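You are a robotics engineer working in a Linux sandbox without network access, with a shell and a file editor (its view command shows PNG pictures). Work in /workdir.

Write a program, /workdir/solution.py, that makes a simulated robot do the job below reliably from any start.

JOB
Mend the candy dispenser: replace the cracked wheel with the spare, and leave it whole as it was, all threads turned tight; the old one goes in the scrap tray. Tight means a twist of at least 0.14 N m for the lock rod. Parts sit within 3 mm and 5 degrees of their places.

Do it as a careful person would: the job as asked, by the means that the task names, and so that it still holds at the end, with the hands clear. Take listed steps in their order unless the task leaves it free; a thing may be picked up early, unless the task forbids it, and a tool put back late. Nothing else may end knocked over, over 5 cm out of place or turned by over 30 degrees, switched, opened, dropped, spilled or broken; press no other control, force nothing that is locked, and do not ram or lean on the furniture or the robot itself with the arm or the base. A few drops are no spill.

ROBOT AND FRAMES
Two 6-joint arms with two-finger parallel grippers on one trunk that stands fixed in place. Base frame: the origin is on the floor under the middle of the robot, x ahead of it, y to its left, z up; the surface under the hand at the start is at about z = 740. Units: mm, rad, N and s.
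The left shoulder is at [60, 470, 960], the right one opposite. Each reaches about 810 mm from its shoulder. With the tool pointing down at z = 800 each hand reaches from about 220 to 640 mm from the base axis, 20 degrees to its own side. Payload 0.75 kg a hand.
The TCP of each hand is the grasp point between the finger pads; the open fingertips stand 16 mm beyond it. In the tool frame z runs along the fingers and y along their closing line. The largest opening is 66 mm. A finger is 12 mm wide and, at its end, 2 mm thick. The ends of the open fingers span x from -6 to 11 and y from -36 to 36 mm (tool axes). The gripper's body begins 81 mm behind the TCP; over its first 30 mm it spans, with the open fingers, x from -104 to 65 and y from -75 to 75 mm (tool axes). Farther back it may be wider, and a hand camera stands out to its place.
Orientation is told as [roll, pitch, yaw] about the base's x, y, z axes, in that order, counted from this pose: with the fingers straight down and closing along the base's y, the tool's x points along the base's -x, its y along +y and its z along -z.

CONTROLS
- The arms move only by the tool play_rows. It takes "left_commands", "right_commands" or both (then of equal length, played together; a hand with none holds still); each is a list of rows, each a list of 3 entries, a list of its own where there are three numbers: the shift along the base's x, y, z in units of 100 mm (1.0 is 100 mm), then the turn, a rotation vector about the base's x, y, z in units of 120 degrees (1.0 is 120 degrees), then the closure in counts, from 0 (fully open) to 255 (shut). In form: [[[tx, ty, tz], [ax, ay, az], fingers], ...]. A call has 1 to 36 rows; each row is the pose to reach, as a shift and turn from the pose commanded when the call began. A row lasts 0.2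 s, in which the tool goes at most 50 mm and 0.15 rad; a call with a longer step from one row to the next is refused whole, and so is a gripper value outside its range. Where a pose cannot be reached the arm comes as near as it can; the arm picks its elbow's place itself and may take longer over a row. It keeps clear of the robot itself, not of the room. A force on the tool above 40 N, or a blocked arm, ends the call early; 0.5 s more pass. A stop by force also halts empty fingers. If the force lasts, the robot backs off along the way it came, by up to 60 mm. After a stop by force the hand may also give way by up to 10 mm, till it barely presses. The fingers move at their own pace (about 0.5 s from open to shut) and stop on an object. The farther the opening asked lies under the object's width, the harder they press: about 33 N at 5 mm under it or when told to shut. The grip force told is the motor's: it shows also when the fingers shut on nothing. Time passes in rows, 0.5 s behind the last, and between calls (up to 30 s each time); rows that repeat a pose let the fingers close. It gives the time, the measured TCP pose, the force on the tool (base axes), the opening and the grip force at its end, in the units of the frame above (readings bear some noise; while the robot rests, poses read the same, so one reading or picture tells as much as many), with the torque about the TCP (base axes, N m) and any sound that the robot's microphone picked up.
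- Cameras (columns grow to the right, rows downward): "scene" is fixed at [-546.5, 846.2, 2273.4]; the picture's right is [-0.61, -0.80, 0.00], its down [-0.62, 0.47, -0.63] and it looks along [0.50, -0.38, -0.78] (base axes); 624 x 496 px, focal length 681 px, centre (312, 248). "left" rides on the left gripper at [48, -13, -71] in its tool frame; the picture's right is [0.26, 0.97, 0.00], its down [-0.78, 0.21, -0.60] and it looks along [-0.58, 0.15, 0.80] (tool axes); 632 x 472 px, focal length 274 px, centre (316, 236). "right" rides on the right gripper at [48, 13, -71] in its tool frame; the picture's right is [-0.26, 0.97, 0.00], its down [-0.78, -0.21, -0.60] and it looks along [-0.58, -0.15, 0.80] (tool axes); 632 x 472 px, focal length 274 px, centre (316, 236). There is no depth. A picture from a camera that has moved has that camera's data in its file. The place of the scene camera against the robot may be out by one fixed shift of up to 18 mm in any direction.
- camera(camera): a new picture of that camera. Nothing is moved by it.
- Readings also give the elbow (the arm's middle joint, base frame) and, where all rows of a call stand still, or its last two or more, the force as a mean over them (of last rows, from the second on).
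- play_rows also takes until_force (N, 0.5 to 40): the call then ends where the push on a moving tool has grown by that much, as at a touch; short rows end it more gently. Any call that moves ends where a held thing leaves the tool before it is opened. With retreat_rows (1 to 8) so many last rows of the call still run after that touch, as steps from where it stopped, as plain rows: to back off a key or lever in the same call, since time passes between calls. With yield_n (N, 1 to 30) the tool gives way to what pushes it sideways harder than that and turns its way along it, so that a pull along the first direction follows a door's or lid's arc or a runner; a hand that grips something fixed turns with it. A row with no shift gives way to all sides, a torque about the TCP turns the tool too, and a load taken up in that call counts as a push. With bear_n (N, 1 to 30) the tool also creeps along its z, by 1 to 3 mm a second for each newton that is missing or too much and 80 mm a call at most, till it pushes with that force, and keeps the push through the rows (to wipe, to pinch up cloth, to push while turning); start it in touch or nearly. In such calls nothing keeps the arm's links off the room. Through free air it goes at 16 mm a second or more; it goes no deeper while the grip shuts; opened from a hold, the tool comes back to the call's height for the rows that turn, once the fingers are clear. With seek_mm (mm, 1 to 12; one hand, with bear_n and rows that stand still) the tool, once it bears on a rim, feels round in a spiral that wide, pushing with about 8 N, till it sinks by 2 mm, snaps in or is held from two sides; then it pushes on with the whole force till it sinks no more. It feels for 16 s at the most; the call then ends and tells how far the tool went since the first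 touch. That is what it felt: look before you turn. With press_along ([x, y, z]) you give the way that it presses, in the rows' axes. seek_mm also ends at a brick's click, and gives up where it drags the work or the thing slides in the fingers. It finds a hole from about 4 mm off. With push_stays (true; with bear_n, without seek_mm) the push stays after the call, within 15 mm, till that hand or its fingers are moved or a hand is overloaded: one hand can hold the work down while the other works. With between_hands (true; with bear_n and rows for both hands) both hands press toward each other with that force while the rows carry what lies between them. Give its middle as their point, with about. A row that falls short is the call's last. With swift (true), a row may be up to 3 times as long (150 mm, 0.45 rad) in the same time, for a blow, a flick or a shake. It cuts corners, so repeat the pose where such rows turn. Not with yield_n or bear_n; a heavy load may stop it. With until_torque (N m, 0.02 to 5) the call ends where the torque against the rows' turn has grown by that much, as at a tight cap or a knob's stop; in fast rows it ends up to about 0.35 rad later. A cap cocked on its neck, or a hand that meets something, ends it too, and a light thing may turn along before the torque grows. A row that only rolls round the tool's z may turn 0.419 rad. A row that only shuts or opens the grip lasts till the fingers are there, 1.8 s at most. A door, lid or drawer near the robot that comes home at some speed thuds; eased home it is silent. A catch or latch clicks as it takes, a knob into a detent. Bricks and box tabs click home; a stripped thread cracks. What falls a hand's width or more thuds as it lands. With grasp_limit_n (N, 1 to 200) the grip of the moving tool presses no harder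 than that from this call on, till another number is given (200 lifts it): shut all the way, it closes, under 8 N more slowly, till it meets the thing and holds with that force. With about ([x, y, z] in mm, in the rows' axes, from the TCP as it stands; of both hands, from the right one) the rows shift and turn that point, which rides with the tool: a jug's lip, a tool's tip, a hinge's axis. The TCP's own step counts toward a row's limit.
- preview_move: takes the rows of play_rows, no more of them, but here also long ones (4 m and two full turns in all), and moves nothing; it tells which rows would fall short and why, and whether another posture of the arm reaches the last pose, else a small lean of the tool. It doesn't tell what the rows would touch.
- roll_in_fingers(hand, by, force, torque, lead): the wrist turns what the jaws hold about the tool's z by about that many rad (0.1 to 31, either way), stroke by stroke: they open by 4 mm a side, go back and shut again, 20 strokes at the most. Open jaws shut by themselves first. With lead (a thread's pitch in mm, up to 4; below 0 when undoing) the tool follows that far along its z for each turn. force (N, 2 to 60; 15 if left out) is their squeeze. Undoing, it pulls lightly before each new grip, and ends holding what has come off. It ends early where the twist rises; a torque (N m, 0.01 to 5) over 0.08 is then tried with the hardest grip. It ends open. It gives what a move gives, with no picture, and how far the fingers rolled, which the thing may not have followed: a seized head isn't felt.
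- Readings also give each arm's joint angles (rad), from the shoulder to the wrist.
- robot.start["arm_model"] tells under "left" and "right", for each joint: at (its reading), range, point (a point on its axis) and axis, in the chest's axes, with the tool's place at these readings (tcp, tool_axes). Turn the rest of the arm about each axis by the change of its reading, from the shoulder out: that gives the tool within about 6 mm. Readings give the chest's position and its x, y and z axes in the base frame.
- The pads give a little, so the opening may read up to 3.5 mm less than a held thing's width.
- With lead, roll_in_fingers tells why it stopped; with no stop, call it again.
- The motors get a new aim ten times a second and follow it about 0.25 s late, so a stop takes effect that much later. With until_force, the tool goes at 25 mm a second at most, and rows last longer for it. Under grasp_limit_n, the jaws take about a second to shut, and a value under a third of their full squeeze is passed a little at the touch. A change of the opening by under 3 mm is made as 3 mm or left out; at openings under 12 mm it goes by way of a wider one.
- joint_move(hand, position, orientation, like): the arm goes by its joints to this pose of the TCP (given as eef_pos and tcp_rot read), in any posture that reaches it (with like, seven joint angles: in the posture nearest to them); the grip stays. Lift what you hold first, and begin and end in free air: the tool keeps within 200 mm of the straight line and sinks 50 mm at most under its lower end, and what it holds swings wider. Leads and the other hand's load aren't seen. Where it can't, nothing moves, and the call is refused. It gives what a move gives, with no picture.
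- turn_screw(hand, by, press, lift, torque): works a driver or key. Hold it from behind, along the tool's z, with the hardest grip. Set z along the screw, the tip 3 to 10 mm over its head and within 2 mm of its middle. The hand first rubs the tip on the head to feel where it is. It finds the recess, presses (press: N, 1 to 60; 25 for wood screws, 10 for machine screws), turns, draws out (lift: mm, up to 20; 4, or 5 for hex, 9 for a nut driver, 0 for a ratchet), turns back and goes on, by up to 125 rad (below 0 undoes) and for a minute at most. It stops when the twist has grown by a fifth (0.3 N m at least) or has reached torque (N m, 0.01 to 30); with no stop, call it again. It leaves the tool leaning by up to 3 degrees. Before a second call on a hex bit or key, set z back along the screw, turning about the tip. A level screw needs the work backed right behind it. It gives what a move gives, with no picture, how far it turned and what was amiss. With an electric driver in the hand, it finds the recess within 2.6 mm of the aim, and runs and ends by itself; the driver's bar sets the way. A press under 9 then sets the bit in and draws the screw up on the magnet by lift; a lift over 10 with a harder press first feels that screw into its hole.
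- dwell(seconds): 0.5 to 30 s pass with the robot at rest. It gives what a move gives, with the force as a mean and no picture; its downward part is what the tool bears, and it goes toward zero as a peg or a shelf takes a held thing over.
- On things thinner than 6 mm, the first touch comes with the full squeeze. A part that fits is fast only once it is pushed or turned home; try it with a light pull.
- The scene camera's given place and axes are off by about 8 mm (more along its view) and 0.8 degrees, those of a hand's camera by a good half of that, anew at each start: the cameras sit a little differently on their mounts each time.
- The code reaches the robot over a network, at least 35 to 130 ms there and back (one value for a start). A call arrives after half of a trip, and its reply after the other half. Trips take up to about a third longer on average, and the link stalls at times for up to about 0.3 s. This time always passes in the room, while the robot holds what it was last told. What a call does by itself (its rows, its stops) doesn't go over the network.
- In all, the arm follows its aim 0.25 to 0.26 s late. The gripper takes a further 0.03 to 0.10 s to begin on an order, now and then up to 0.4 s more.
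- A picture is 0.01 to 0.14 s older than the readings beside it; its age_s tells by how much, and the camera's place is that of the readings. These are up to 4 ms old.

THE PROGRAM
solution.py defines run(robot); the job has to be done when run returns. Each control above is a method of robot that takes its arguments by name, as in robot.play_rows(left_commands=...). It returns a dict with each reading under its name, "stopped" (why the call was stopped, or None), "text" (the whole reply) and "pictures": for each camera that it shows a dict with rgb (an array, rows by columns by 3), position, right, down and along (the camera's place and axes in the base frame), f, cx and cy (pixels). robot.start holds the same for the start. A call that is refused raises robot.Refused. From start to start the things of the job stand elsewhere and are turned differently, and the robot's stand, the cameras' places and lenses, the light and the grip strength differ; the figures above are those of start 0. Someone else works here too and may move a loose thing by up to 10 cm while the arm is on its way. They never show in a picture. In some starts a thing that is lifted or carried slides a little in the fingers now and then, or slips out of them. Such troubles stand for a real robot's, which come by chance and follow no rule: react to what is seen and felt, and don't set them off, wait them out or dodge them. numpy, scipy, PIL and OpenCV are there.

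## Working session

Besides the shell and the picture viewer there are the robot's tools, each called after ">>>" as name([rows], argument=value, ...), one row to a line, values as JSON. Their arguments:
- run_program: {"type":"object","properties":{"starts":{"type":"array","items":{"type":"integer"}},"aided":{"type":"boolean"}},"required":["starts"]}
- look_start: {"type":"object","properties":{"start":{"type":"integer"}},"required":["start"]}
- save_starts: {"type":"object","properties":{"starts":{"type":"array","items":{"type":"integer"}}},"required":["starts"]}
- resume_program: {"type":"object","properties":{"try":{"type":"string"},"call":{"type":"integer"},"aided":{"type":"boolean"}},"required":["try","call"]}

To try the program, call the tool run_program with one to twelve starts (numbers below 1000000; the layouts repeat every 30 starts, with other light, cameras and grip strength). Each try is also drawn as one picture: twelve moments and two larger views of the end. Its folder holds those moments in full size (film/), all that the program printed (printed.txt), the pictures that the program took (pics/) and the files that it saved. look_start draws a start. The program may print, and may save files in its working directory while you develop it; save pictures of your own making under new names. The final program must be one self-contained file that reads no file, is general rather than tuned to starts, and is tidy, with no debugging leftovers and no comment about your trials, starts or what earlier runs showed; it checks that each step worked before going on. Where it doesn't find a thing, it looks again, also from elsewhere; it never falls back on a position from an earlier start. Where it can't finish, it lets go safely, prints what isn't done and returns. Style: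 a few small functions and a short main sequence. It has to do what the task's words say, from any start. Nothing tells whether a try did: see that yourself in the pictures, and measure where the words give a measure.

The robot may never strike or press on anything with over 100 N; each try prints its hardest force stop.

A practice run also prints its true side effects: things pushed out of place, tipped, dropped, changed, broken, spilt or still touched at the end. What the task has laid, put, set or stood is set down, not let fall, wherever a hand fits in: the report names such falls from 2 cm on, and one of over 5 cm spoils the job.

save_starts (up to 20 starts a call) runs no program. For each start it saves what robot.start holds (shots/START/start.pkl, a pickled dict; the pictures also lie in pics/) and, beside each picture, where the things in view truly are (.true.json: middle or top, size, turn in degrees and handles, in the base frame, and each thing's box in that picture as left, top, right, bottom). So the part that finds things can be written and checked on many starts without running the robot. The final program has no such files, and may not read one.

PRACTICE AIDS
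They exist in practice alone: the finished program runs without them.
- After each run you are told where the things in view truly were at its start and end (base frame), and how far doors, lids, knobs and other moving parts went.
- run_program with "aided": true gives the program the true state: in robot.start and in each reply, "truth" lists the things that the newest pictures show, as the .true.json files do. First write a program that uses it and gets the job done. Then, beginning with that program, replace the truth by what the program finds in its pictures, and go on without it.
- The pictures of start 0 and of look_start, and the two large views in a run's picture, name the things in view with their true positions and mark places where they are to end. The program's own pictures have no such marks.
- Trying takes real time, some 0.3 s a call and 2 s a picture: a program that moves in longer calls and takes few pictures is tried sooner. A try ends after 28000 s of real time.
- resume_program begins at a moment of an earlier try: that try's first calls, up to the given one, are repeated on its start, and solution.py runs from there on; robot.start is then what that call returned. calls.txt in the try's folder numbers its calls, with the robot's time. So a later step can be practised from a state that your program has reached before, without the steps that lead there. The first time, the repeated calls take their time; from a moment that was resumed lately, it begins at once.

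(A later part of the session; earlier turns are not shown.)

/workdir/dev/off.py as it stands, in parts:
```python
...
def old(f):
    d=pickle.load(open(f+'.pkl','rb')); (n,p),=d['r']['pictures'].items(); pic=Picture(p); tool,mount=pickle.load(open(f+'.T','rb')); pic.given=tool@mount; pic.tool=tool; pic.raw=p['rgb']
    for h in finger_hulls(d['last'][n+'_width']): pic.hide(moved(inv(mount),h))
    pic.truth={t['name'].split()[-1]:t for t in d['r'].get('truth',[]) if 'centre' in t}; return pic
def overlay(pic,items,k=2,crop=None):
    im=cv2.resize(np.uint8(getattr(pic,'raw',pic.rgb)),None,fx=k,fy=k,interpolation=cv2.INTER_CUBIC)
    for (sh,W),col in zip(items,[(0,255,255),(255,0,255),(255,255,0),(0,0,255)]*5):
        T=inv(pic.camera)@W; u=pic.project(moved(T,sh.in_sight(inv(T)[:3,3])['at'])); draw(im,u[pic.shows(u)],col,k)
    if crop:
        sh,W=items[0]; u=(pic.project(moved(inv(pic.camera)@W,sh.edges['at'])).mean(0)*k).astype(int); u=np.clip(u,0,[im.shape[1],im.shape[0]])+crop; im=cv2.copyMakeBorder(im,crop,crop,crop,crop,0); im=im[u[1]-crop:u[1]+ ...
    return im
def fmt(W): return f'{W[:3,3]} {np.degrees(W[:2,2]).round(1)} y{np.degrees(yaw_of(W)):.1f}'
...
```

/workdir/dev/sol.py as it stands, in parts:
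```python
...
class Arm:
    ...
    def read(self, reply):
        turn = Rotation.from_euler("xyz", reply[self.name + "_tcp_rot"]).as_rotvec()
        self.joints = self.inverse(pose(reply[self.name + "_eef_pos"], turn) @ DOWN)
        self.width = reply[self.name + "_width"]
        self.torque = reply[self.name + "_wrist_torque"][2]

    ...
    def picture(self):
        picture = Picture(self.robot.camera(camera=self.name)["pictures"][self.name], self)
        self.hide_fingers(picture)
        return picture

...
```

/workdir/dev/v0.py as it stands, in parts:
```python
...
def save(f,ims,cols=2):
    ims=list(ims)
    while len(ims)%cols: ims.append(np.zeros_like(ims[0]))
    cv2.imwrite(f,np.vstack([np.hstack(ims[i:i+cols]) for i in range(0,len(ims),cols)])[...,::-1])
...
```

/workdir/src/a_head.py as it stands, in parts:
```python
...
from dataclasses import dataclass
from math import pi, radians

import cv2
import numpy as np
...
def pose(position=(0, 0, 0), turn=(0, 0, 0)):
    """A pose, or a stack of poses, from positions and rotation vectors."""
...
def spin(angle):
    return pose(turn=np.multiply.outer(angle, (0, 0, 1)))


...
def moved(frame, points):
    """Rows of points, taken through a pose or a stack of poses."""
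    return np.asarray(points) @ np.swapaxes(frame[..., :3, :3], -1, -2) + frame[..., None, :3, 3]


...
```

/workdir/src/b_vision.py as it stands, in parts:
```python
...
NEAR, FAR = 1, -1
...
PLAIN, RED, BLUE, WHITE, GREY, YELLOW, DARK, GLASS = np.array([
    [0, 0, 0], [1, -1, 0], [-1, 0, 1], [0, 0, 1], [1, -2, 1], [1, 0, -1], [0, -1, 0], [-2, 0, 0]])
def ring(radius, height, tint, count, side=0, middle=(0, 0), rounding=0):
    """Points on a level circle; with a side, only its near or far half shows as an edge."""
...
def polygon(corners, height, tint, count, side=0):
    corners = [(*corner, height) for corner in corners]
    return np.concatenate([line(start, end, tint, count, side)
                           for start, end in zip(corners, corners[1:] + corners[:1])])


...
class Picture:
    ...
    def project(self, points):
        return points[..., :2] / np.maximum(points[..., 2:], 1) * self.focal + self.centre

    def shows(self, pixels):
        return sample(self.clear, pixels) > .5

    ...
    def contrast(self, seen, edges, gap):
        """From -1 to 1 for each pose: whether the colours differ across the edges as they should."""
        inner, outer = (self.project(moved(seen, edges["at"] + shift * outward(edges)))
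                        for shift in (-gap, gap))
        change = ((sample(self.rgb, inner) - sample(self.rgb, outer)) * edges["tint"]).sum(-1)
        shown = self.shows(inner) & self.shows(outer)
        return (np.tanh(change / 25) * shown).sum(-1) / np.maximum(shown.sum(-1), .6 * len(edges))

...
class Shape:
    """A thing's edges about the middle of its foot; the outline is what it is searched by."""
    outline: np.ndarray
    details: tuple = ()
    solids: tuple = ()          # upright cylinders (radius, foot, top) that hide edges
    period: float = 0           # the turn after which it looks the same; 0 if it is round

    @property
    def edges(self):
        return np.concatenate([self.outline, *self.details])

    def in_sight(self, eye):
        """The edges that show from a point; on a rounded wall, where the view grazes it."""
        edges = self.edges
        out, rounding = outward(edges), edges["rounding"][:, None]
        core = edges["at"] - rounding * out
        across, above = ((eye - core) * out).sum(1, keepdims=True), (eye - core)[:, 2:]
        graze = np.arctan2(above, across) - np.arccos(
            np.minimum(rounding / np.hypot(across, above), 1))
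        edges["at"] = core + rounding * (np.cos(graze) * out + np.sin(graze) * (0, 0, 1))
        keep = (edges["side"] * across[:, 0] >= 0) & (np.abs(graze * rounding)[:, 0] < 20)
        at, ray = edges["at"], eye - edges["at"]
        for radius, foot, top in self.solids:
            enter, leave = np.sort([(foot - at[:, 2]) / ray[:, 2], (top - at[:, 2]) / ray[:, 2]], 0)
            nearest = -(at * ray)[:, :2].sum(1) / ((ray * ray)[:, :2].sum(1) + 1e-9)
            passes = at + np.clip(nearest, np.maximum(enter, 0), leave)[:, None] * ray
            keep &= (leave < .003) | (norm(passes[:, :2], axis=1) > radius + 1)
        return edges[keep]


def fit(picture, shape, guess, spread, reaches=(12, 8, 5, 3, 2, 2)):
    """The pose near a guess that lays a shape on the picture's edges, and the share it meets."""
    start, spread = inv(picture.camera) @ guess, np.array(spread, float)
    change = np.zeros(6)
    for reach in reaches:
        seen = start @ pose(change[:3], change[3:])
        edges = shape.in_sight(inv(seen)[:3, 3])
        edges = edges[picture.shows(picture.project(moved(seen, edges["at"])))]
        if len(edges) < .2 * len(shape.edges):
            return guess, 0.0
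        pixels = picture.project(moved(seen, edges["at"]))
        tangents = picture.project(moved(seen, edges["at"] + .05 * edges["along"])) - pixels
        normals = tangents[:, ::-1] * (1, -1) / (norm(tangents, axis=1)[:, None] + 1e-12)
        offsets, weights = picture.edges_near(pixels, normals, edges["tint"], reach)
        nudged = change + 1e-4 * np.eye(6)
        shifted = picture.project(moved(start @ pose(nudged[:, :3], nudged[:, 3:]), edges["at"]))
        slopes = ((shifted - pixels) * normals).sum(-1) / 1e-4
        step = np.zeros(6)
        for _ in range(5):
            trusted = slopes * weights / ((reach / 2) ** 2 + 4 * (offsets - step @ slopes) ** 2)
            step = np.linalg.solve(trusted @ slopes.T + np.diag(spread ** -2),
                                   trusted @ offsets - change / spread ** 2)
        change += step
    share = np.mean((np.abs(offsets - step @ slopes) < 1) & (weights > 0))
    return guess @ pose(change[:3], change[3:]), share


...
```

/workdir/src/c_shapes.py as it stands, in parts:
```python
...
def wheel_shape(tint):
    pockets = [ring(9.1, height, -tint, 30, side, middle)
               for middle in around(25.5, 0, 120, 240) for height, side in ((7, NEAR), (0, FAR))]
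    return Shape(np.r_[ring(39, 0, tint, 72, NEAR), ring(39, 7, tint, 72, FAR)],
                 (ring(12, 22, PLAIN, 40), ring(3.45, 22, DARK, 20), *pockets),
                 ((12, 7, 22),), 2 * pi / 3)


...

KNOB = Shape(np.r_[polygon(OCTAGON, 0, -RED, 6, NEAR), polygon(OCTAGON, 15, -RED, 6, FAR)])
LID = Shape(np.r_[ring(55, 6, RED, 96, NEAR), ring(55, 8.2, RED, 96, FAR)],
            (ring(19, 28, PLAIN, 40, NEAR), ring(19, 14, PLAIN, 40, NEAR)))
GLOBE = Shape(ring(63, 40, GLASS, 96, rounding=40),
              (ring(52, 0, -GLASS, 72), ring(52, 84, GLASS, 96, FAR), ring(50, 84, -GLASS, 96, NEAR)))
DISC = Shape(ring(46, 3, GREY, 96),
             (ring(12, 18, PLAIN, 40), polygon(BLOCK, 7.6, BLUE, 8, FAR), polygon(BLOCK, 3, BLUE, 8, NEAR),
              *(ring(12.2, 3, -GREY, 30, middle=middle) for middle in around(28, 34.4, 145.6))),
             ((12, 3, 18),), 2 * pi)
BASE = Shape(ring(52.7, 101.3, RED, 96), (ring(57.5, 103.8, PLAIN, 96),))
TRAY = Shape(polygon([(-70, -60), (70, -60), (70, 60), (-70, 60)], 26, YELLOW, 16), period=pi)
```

View /workdir/dev/m.png

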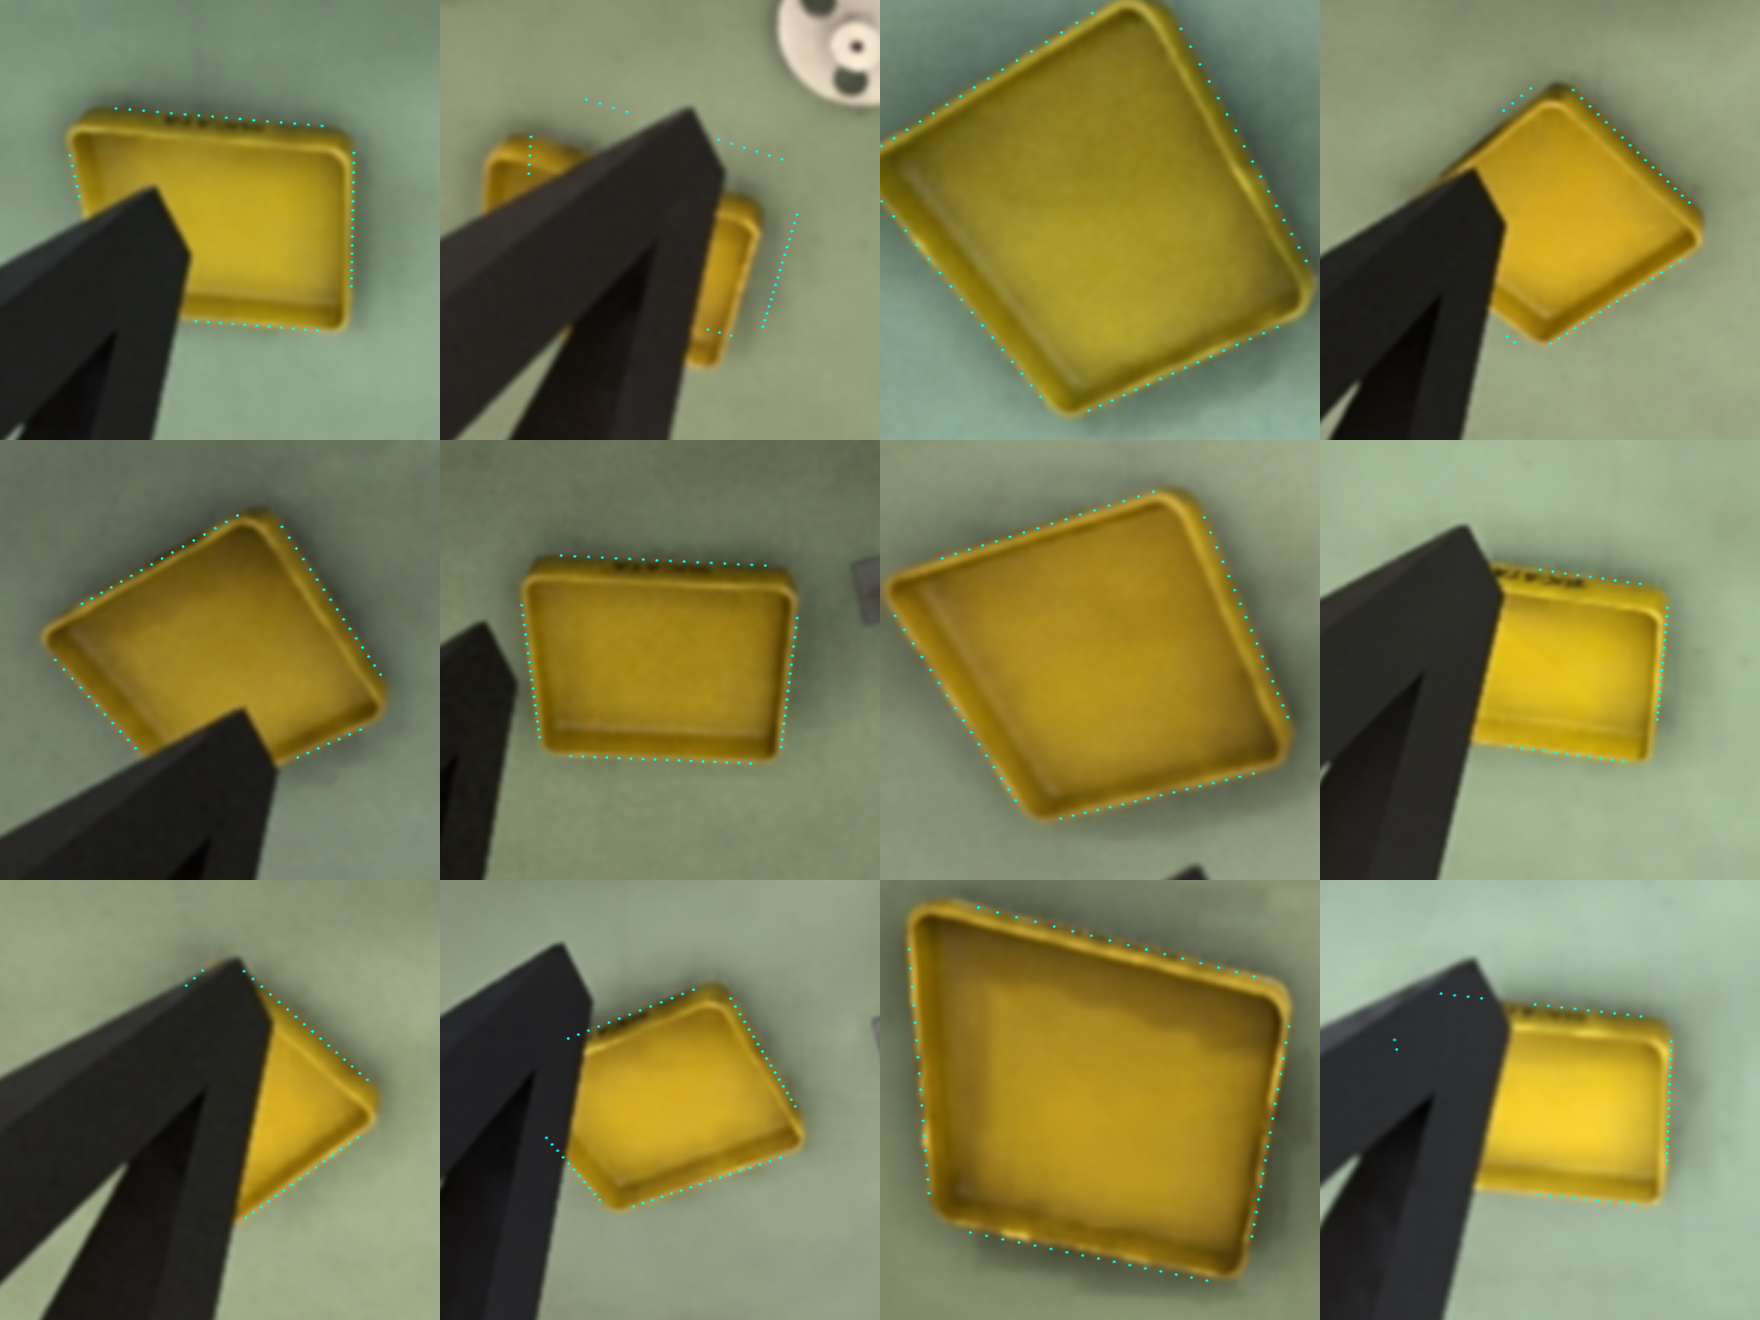

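```bash
cd /workdir && python3 - <<'E'
import re
def sub(f,a,b):
    s=open(f).read(); assert s.count(a)==1,(f,a,s.count(a)); open(f,'w').write(s.replace(a,b))
f='src/b_vision.py'
sub(f,'''    period: float = 0           # the turn after which it looks the same; 0 if it is round
''','''    period: float = 0           # the turn after which it looks the same; 0 if it is round
    gap: float = 4              # how far in and out of the outline the search compares colours
''')
sub(f,'''def fit(picture, shape, guess, spread, reaches=(12, 8, 5, 3, 2, 2)):
    """The pose near a guess that lays a shape on the picture's edges, and the share it meets."""
    start, spread = inv(picture.camera) @ guess, np.array(spread, float)
    change = np.zeros(6)
    for reach in reaches:
''','''def fit_from(picture, shape, guess, spread, change, reaches):
    """Draw a shape onto the picture's edges; gives the share of them that it meets, and its pose."""
    start = inv(picture.camera) @ guess
    for reach in reaches:
''')
sub(f,"return guess, 0.0","return 0.0, guess")
sub(f,'''    return guess @ pose(change[:3], change[3:]), share
''','''    return share, guess @ pose(change[:3], change[3:])


def fit(picture, shape, guess, shift, lift, tilt, reaches=(10, 7, 5, 3, 2, 2)):
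    """The best of several fits that start round a guess, which may be off by about so much."""
    spread = np.array([shift, shift, lift, tilt, tilt, .2 if shape.period else 1e-4])
    best = 0.0, guess
    for change in np.r_[np.zeros((1, 6)), np.random.default_rng(0).normal(0, .6, (15, 6))] * spread:
        best = max(best, fit_from(picture, shape, guess, spread, change, reaches), key=itemgetter(0))
        if best[0] > .88:
            break
    return best


def candidates(picture, shape, near, span):
    """The likeliest poses of a shape within a span of a pose, at the same height."""
    steps = np.arange(-span, span + 1, 5)
    grid = pose(np.stack(np.meshgrid(steps, steps, 0), -1)[:, :, 0]) @ near
    seen, score = inv(picture.camera) @ grid, np.zeros(grid.shape[:2])
    in_view = picture.shows(picture.project(moved(seen, shape.outline["at"][::24]))).any(-1)
    if in_view.any():
        score[in_view] = picture.contrast(seen[in_view], shape.outline[::5], shape.gap)
    score = ndimage.gaussian_filter(score, shape.gap / 6)
    peaks = (score == ndimage.maximum_filter(score, 7)) & (score > .15)
    for found in grid[peaks][np.argsort(-score[peaks])[:3]]:
        turned = found @ spin(np.linspace(-.5, .5, 61) * shape.period)
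        yield turned[picture.contrast(inv(picture.camera) @ turned, shape.edges, 3).argmax()]


def bare_table(picture):
    """Where a picture shows the table's own green."""
    rgb = cv2.blur(picture.rgb, (5, 5)) + 1
    hue = np.log(rgb[..., ::2] / rgb[..., 1:2])
    green = (picture.clear > 0) & (rgb[..., 1] > 50) & (hue < -.02).all(-1)
    return np.float32(green & (norm((hue - np.median(hue[green], 0)) / (.07, .09), axis=-1) < 1))
''')
sub('src/a_head.py','from math import pi, radians\n','from math import pi, radians\nfrom operator import itemgetter\n')
f='src/c_shapes.py'
s=open(f).read()
s=re.sub(r'GLOBE = Shape.*?\nDISC','''GLOBE = Shape(np.r_[ring(63.2, 41.4, GLASS, 96, NEAR, rounding=52), ring(51.7, 84, GLASS, 96),
                    ring(50.9, 1.4, -GLASS, 72)],
              (ring(60.2, 41.4, GLASS, 96, NEAR, rounding=52), ring(47.8, 84, -GLASS, 96, NEAR)))
DISC''',s,flags=re.S)
s=re.sub(r'TRAY = Shape.*?\n','''TRAY = Shape(np.r_[polygon(OBLONG, 0, YELLOW, 16, NEAR), polygon(OBLONG, 26, YELLOW, 16, FAR)],
             period=pi, gap=22)
''',s)
s=s.replace("\n\nKNOB =","\nOBLONG = [(-70, -60), (70, -60), (70, 60), (-70, 60)]\n\nKNOB =").replace("-RED, 6, FAR)])","-RED, 6, FAR)],\n             period=pi / 4)")
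open(f,'w').write(s)
E
cd dev && cat > t23.py <<'E'
from off import *
import time
R='/workdir/runs/'
def t(f,shape,near,span,sp=(4,3,.03)):
    p=old(R+f); t0=time.time(); C=list(candidates(p,shape,near,span)); t1=time.time()
    F=[fit(p,shape,c,*sp) for c in C]; print(f,f'{t1-t0:.2f}s {time.time()-t1:.2f}s',' | '.join(f'{s:.2f} {fmt(W)}' for s,W in F))
    return overlay(p,[(shape,max(F,key=itemgetter(0))[1] if F else near)],k=1)
D=lambda z:pose((280,220,z))
ims=[]
CR=wheel_shape(RED)
for i in (16,18,20): ims.append(t(f'022_start0/p{i}',CR,D(810),40))
for i in (30,31,32): ims.append(t(f'022_start0/p{i}',CR,pose((300,80,740)),130))
for i in (16,33,34): ims.append(t(f'022_start0/p{i}',BASE,D(740),40))
for i in (10,13): t(f'018_start0/p{i}',BASE,D(740),40); t(f'018_start0/p{i}',DISC,D(834),40); t(f'018_start0/p{i}',GLOBE,D(834),40)
for i in (18,19,21,22,23): t(f'021_start0/p{i}',GLOBE,pose((350,0,740)),800)
for i in (0,1,2,3):
    t(f'011_start0/p0{i}',LID,pose((350,0,912)),800); t(f'011_start0/p0{i}',TRAY,pose((350,0,740)),800); t(f'011_start0/p0{i}',wheel_shape(WHITE),pose((350,0,740)),800);t(f'011_start0/p0{i}',KNOB,D(940),40)
save('m.png',ims,3)
E
python3 t23.py
```

```text
022_start0/p16 0.02s 0.55s 0.35 [318.95 201.05 808.08] [ 2.  -0.7] y-65.4 | 0.31 [302.8  234.45 806.84] [-0.2 -0.8] y-33.2 | 0.31 [271.19 196.51 810.92] [-0.9  0.8] y-49.1
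022_start0/p18 0.02s 0.53s 0.28 [314.84 187.38 808.46] [-0.  -0.1] y64.4 | 0.27 [306.9  238.4  807.66] [-1.6  1. ] y-19.7 | 0.26 [268.09 199.45 814.54] [0.7 0.7] y7.9
022_start0/p20 0.02s 0.45s 0.31 [313.49 246.1  812.32] [-0.3  0.6] y-36.5 | 0.21 [268.1  177.28 811.06] [0.  0.7] y-6.8 | 0.21 [244.5  237.79 807.27] [-0.3 -0. ] y62.2
022_start0/p30 0.04s 0.37s 0.89 [280.23  49.96 740.53] [-0.2  0.2] y-30.2 | 0.16 [313.87  41.49 741.54] [-0.  -0.3] y41.6 | 0.16 [233.72  79.39 741.29] [1.1 0.1] y27.5
022_start0/p31 0.04s 0.38s 0.83 [280.11  50.45 740.57] [-0.2  0. ] y-30.1 | 0.00 [305. 185. 740.] [0. 0.] y22.0 | 0.26 [366.54 118.27 738.58] [-0.5  0.6] y9.9
022_start0/p32 0.03s 0.34s 0.90 [280.35  50.59 740.54] [-0.2  0.2] y-30.3 | 0.21 [317.78 196.36 739.44] [0.3 0.3] y19.7 | 0.28 [368.28 123.39 741.33] [ 1.7 -0. ] y19.7
022_start0/p16 0.01s 0.26s 0.98 [291.52 211.12 740.  ] [-0.3 -0.1] y-0.0 | 0.23 [321.76 182.99 739.19] [ 1.2 -0. ] y0.0 | 0.27 [280.15 256.94 739.41] [0.  0.6] y-0.0
022_start0/p33 0.00s 0.01s 1.00 [291.37 211.36 740.12] [-0.3 -0.2] y-0.0
022_start0/p34 0.01s 0.13s 1.00 [291.46 210.65 739.92] [-0.3 -0. ] y-0.0 | 0.30 [290.34 184.12 735.94] [0.4 1.5] y-0.0
018_start0/p10 0.01s 0.40s 0.88 [294.42 211.27 739.85] [-0.4 -0.1] y-0.0 | 0.36 [284.93 240.14 738.6 ] [-1.5  0.1] y0.0 | 0.34 [293.09 180.87 738.1 ] [0.7 1.1] y-0.0
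018_start0/p10 0.01s 0.54s 0.36 [300.41 206.71 835.47] [-0.9 -0. ] y-44.4 | 0.38 [286.8  216.91 837.49] [ 0.2 -0.6] y-17.7 | 0.28 [294.21 236.53 835.57] [-1.4  0.1] y-157.0
018_start0/p10 0.02s 0.46s 0.38 [262.99 251.18 832.24] [0.4 0.5] y-0.0 | 0.36 [321.13 216.57 833.75] [0.8 1.8] y-0.0 | 0.67 [288.24 215.27 836.85] [-1.   0.7] y0.0
018_start0/p13 0.01s 0.12s 0.90 [293.29 210.62 739.68] [-0.2  0.1] y0.0 | 0.28 [321.5  260.36 739.27] [0.4 0.1] y-0.0
018_start0/p13 0.01s 0.51s 0.34 [300.25 207.57 835.09] [ 0.9 -0.6] y-44.2 | 0.32 [279.68 216.5  833.15] [ 0.5 -0.2] y-7.7 | 0.36 [316.27 184.65 832.91] [-0.4 -0.1] y-65.4
018_start0/p13 0.02s 0.46s 0.34 [278.01 252.37 832.57] [0.7 1.3] y-0.0 | 0.31 [241.1  220.87 832.59] [1.  1.6] y-0.0 | 0.40 [321.75 220.71 832.53] [1.5 0.7] y-0.0
021_start0/p18 0.37s 0.34s 0.90 [305.49 551.74 740.25] [-0.2 -0.2] y-0.0 | 0.32 [550.17 757.33 740.56] [-0.8 -0.9] y-0.0 | 0.48 [624.97 806.94 740.82] [-0.3  2.8] y0.0
021_start0/p19 0.34s 0.39s 0.94 [307.05 550.86 740.06] [-0.2 -0.2] y-0.0 | 0.57 [958.87 429.77 740.59] [ 4.3 -0.4] y0.0 | 0.32 [264.63 801.44 739.3 ] [0.8 0.2] y-0.0
021_start0/p21 0.34s 0.34s 0.86 [307.27 550.86 740.15] [-0.2 -0.3] y-0.0 | 0.00 [845. 675. 740.] [0. 0.] y0.0 | 0.43 [675.31 772.36 741.51] [-0.4  1.4] y0.0
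021_start0/p22 0.43s 0.18s 0.63 [306.56 551.94 739.19] [-2.1  2.7] y0.0 | 0.00 [720. 190. 740.] [0. 0.] y0.0 | 0.00 [740. 265. 740.] [0. 0.] y0.0
021_start0/p23 0.74s 0.50s 0.86 [306.43 551.6  739.3 ] [-0.1 -0.1] y-0.0 | 0.48 [930.97 155.12 740.94] [ 0.9 -2.4] y0.0 | 0.45 [737.9  390.39 741.39] [-0.8 -0.2] y-0.0
011_start0/p00 0.25s 0.23s 0.98 [305.48 200.02 913.99] [-2.7  1.9] y0.0 | 0.42 [354.04  -1.09 911.3 ] [ 1.3 -1. ] y0.0 | 0.33 [417.23 355.41 913.82] [0.5 0.4] y-0.0
011_start0/p00 0.39s 0.24s 0.77 [ 478.29 -215.5   739.42] [-0.1  1.3] y-19.2 | 0.22 [379.91 188.25 738.39] [ 0.5 -0.3] y24.7 | 0.26 [377.07  23.26 741.25] [-0.2  0.1] y-1.1
011_start0/p00 0.35s 0.51s 0.17 [229.99  96.22 740.18] [0.1 0.1] y6.4 | 0.20 [235.53 255.08 738.83] [-0.3  0.1] y9.7 | 0.48 [575.4  237.67 737.47] [-0.5 -0.3] y-4.4
011_start0/p00 0.00s 0.09s 0.96 [304.85 200.11 939.99] [0.7 0.1] y10.9 | 0.21 [235.93 235.86 939.61] [-0.2  0. ] y0.1
011_start0/p01 0.25s 0.11s 0.99 [290.28 210.93 912.84] [0.3 0. ] y-0.0 | 0.37 [355.35  23.27 911.23] [ 0.6 -1.2] y0.0 | 0.00 [-125.  130.  912.] [0. 0.] y0.0
011_start0/p01 0.33s 0.25s 0.78 [ 431.69 -172.61  739.09] [0.3 0. ] y-17.5 | 0.18 [152.   187.85 740.31] [-0.1  0.1] y-19.8 | 0.23 [380.31 192.66 739.61] [-0.   0.1] y-3.8
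011_start0/p01 0.33s 0.48s 0.66 [247.86 -79.14 738.55] [0.6 0.1] y42.0 | 0.12 [210.52 313.42 739.92] [-0.2  0.1] y-2.6 | 0.11 [206.2   32.07 740.41] [-0.2 -0.1] y8.0
011_start0/p01 0.01s 0.16s 1.00 [290.51 210.94 940.73] [ 0.2 -0.1] y14.2 | 0.13 [294.95 259.17 939.77] [ 0.  -0.1] y0.4 | 0.09 [238.08 231.52 940.27] [-0. -0.] y6.5
011_start0/p02 0.22s 0.12s 0.98 [292.05 210.77 912.2 ] [ 0.2 -0.1] y0.0 | 0.00 [350.  40. 912.] [0. 0.] y0.0 | 0.10 [218.61 238.71 912.46] [-0.2  0.3] y0.0
011_start0/p02 0.30s 0.16s 0.41 [ 420.98 -168.35  739.48] [-0.4  0.5] y21.4 | 0.20 [150.71 206.35 740.01] [ 0.1 -0.1] y61.8 | 0.24 [374.08 179.47 739.37] [-0.1 -0. ] y0.4
011_start0/p02 0.22s 0.33s 0.82 [247.65 -77.92 737.84] [ 0.2 -0. ] y41.6 | 0.11 [218.03 323.49 738.54] [-0.7  0. ] y0.8 | 0.18 [208.22  10.61 740.24] [-0.5 -0.4] y20.8
011_start0/p02 0.00s 0.10s 0.98 [292.16 210.54 939.78] [-0.5  1. ] y13.9 | 0.06 [304.28 259.88 940.12] [-0. -0.] y-11.7 | 0.27 [234.71 219.23 941.91] [-0.2  0. ] y-26.2
011_start0/p03 0.18s 0.08s 0.99 [292.48 210.55 912.21] [ 0.1 -0.2] y0.0 | 0.00 [345.  50. 912.] [0. 0.] y0.0 | 0.09 [214.87 225.04 912.98] [ 0. -0.] y0.0
011_start0/p03 0.28s 0.15s 0.24 [ 414.45 -165.79  740.37] [ 0. -0.] y54.1 | 0.32 [ 463.1  -172.49  739.44] [0.3 0.4] y-64.6 | 0.22 [161.3  213.15 740.  ] [ 0. -0.] y36.1
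011_start0/p03 0.22s 0.32s 0.76 [248.18 -77.67 738.01] [0.4 0.1] y41.6 | 0.12 [215.42 323.73 740.34] [ 0.  -0.1] y15.1 | 0.16 [209.82  -1.96 741.66] [-0.4 -0.2] y5.0
011_start0/p03 0.00s 0.10s 1.00 [292.47 210.14 939.49] [-0.9  1. ] y14.2 | 0.09 [304.62 257.72 940.08] [ 0.  -0.1] y-12.1 | 0.26 [235.63 220.39 941.5 ] [-0.1  0.2] y-24.2
```

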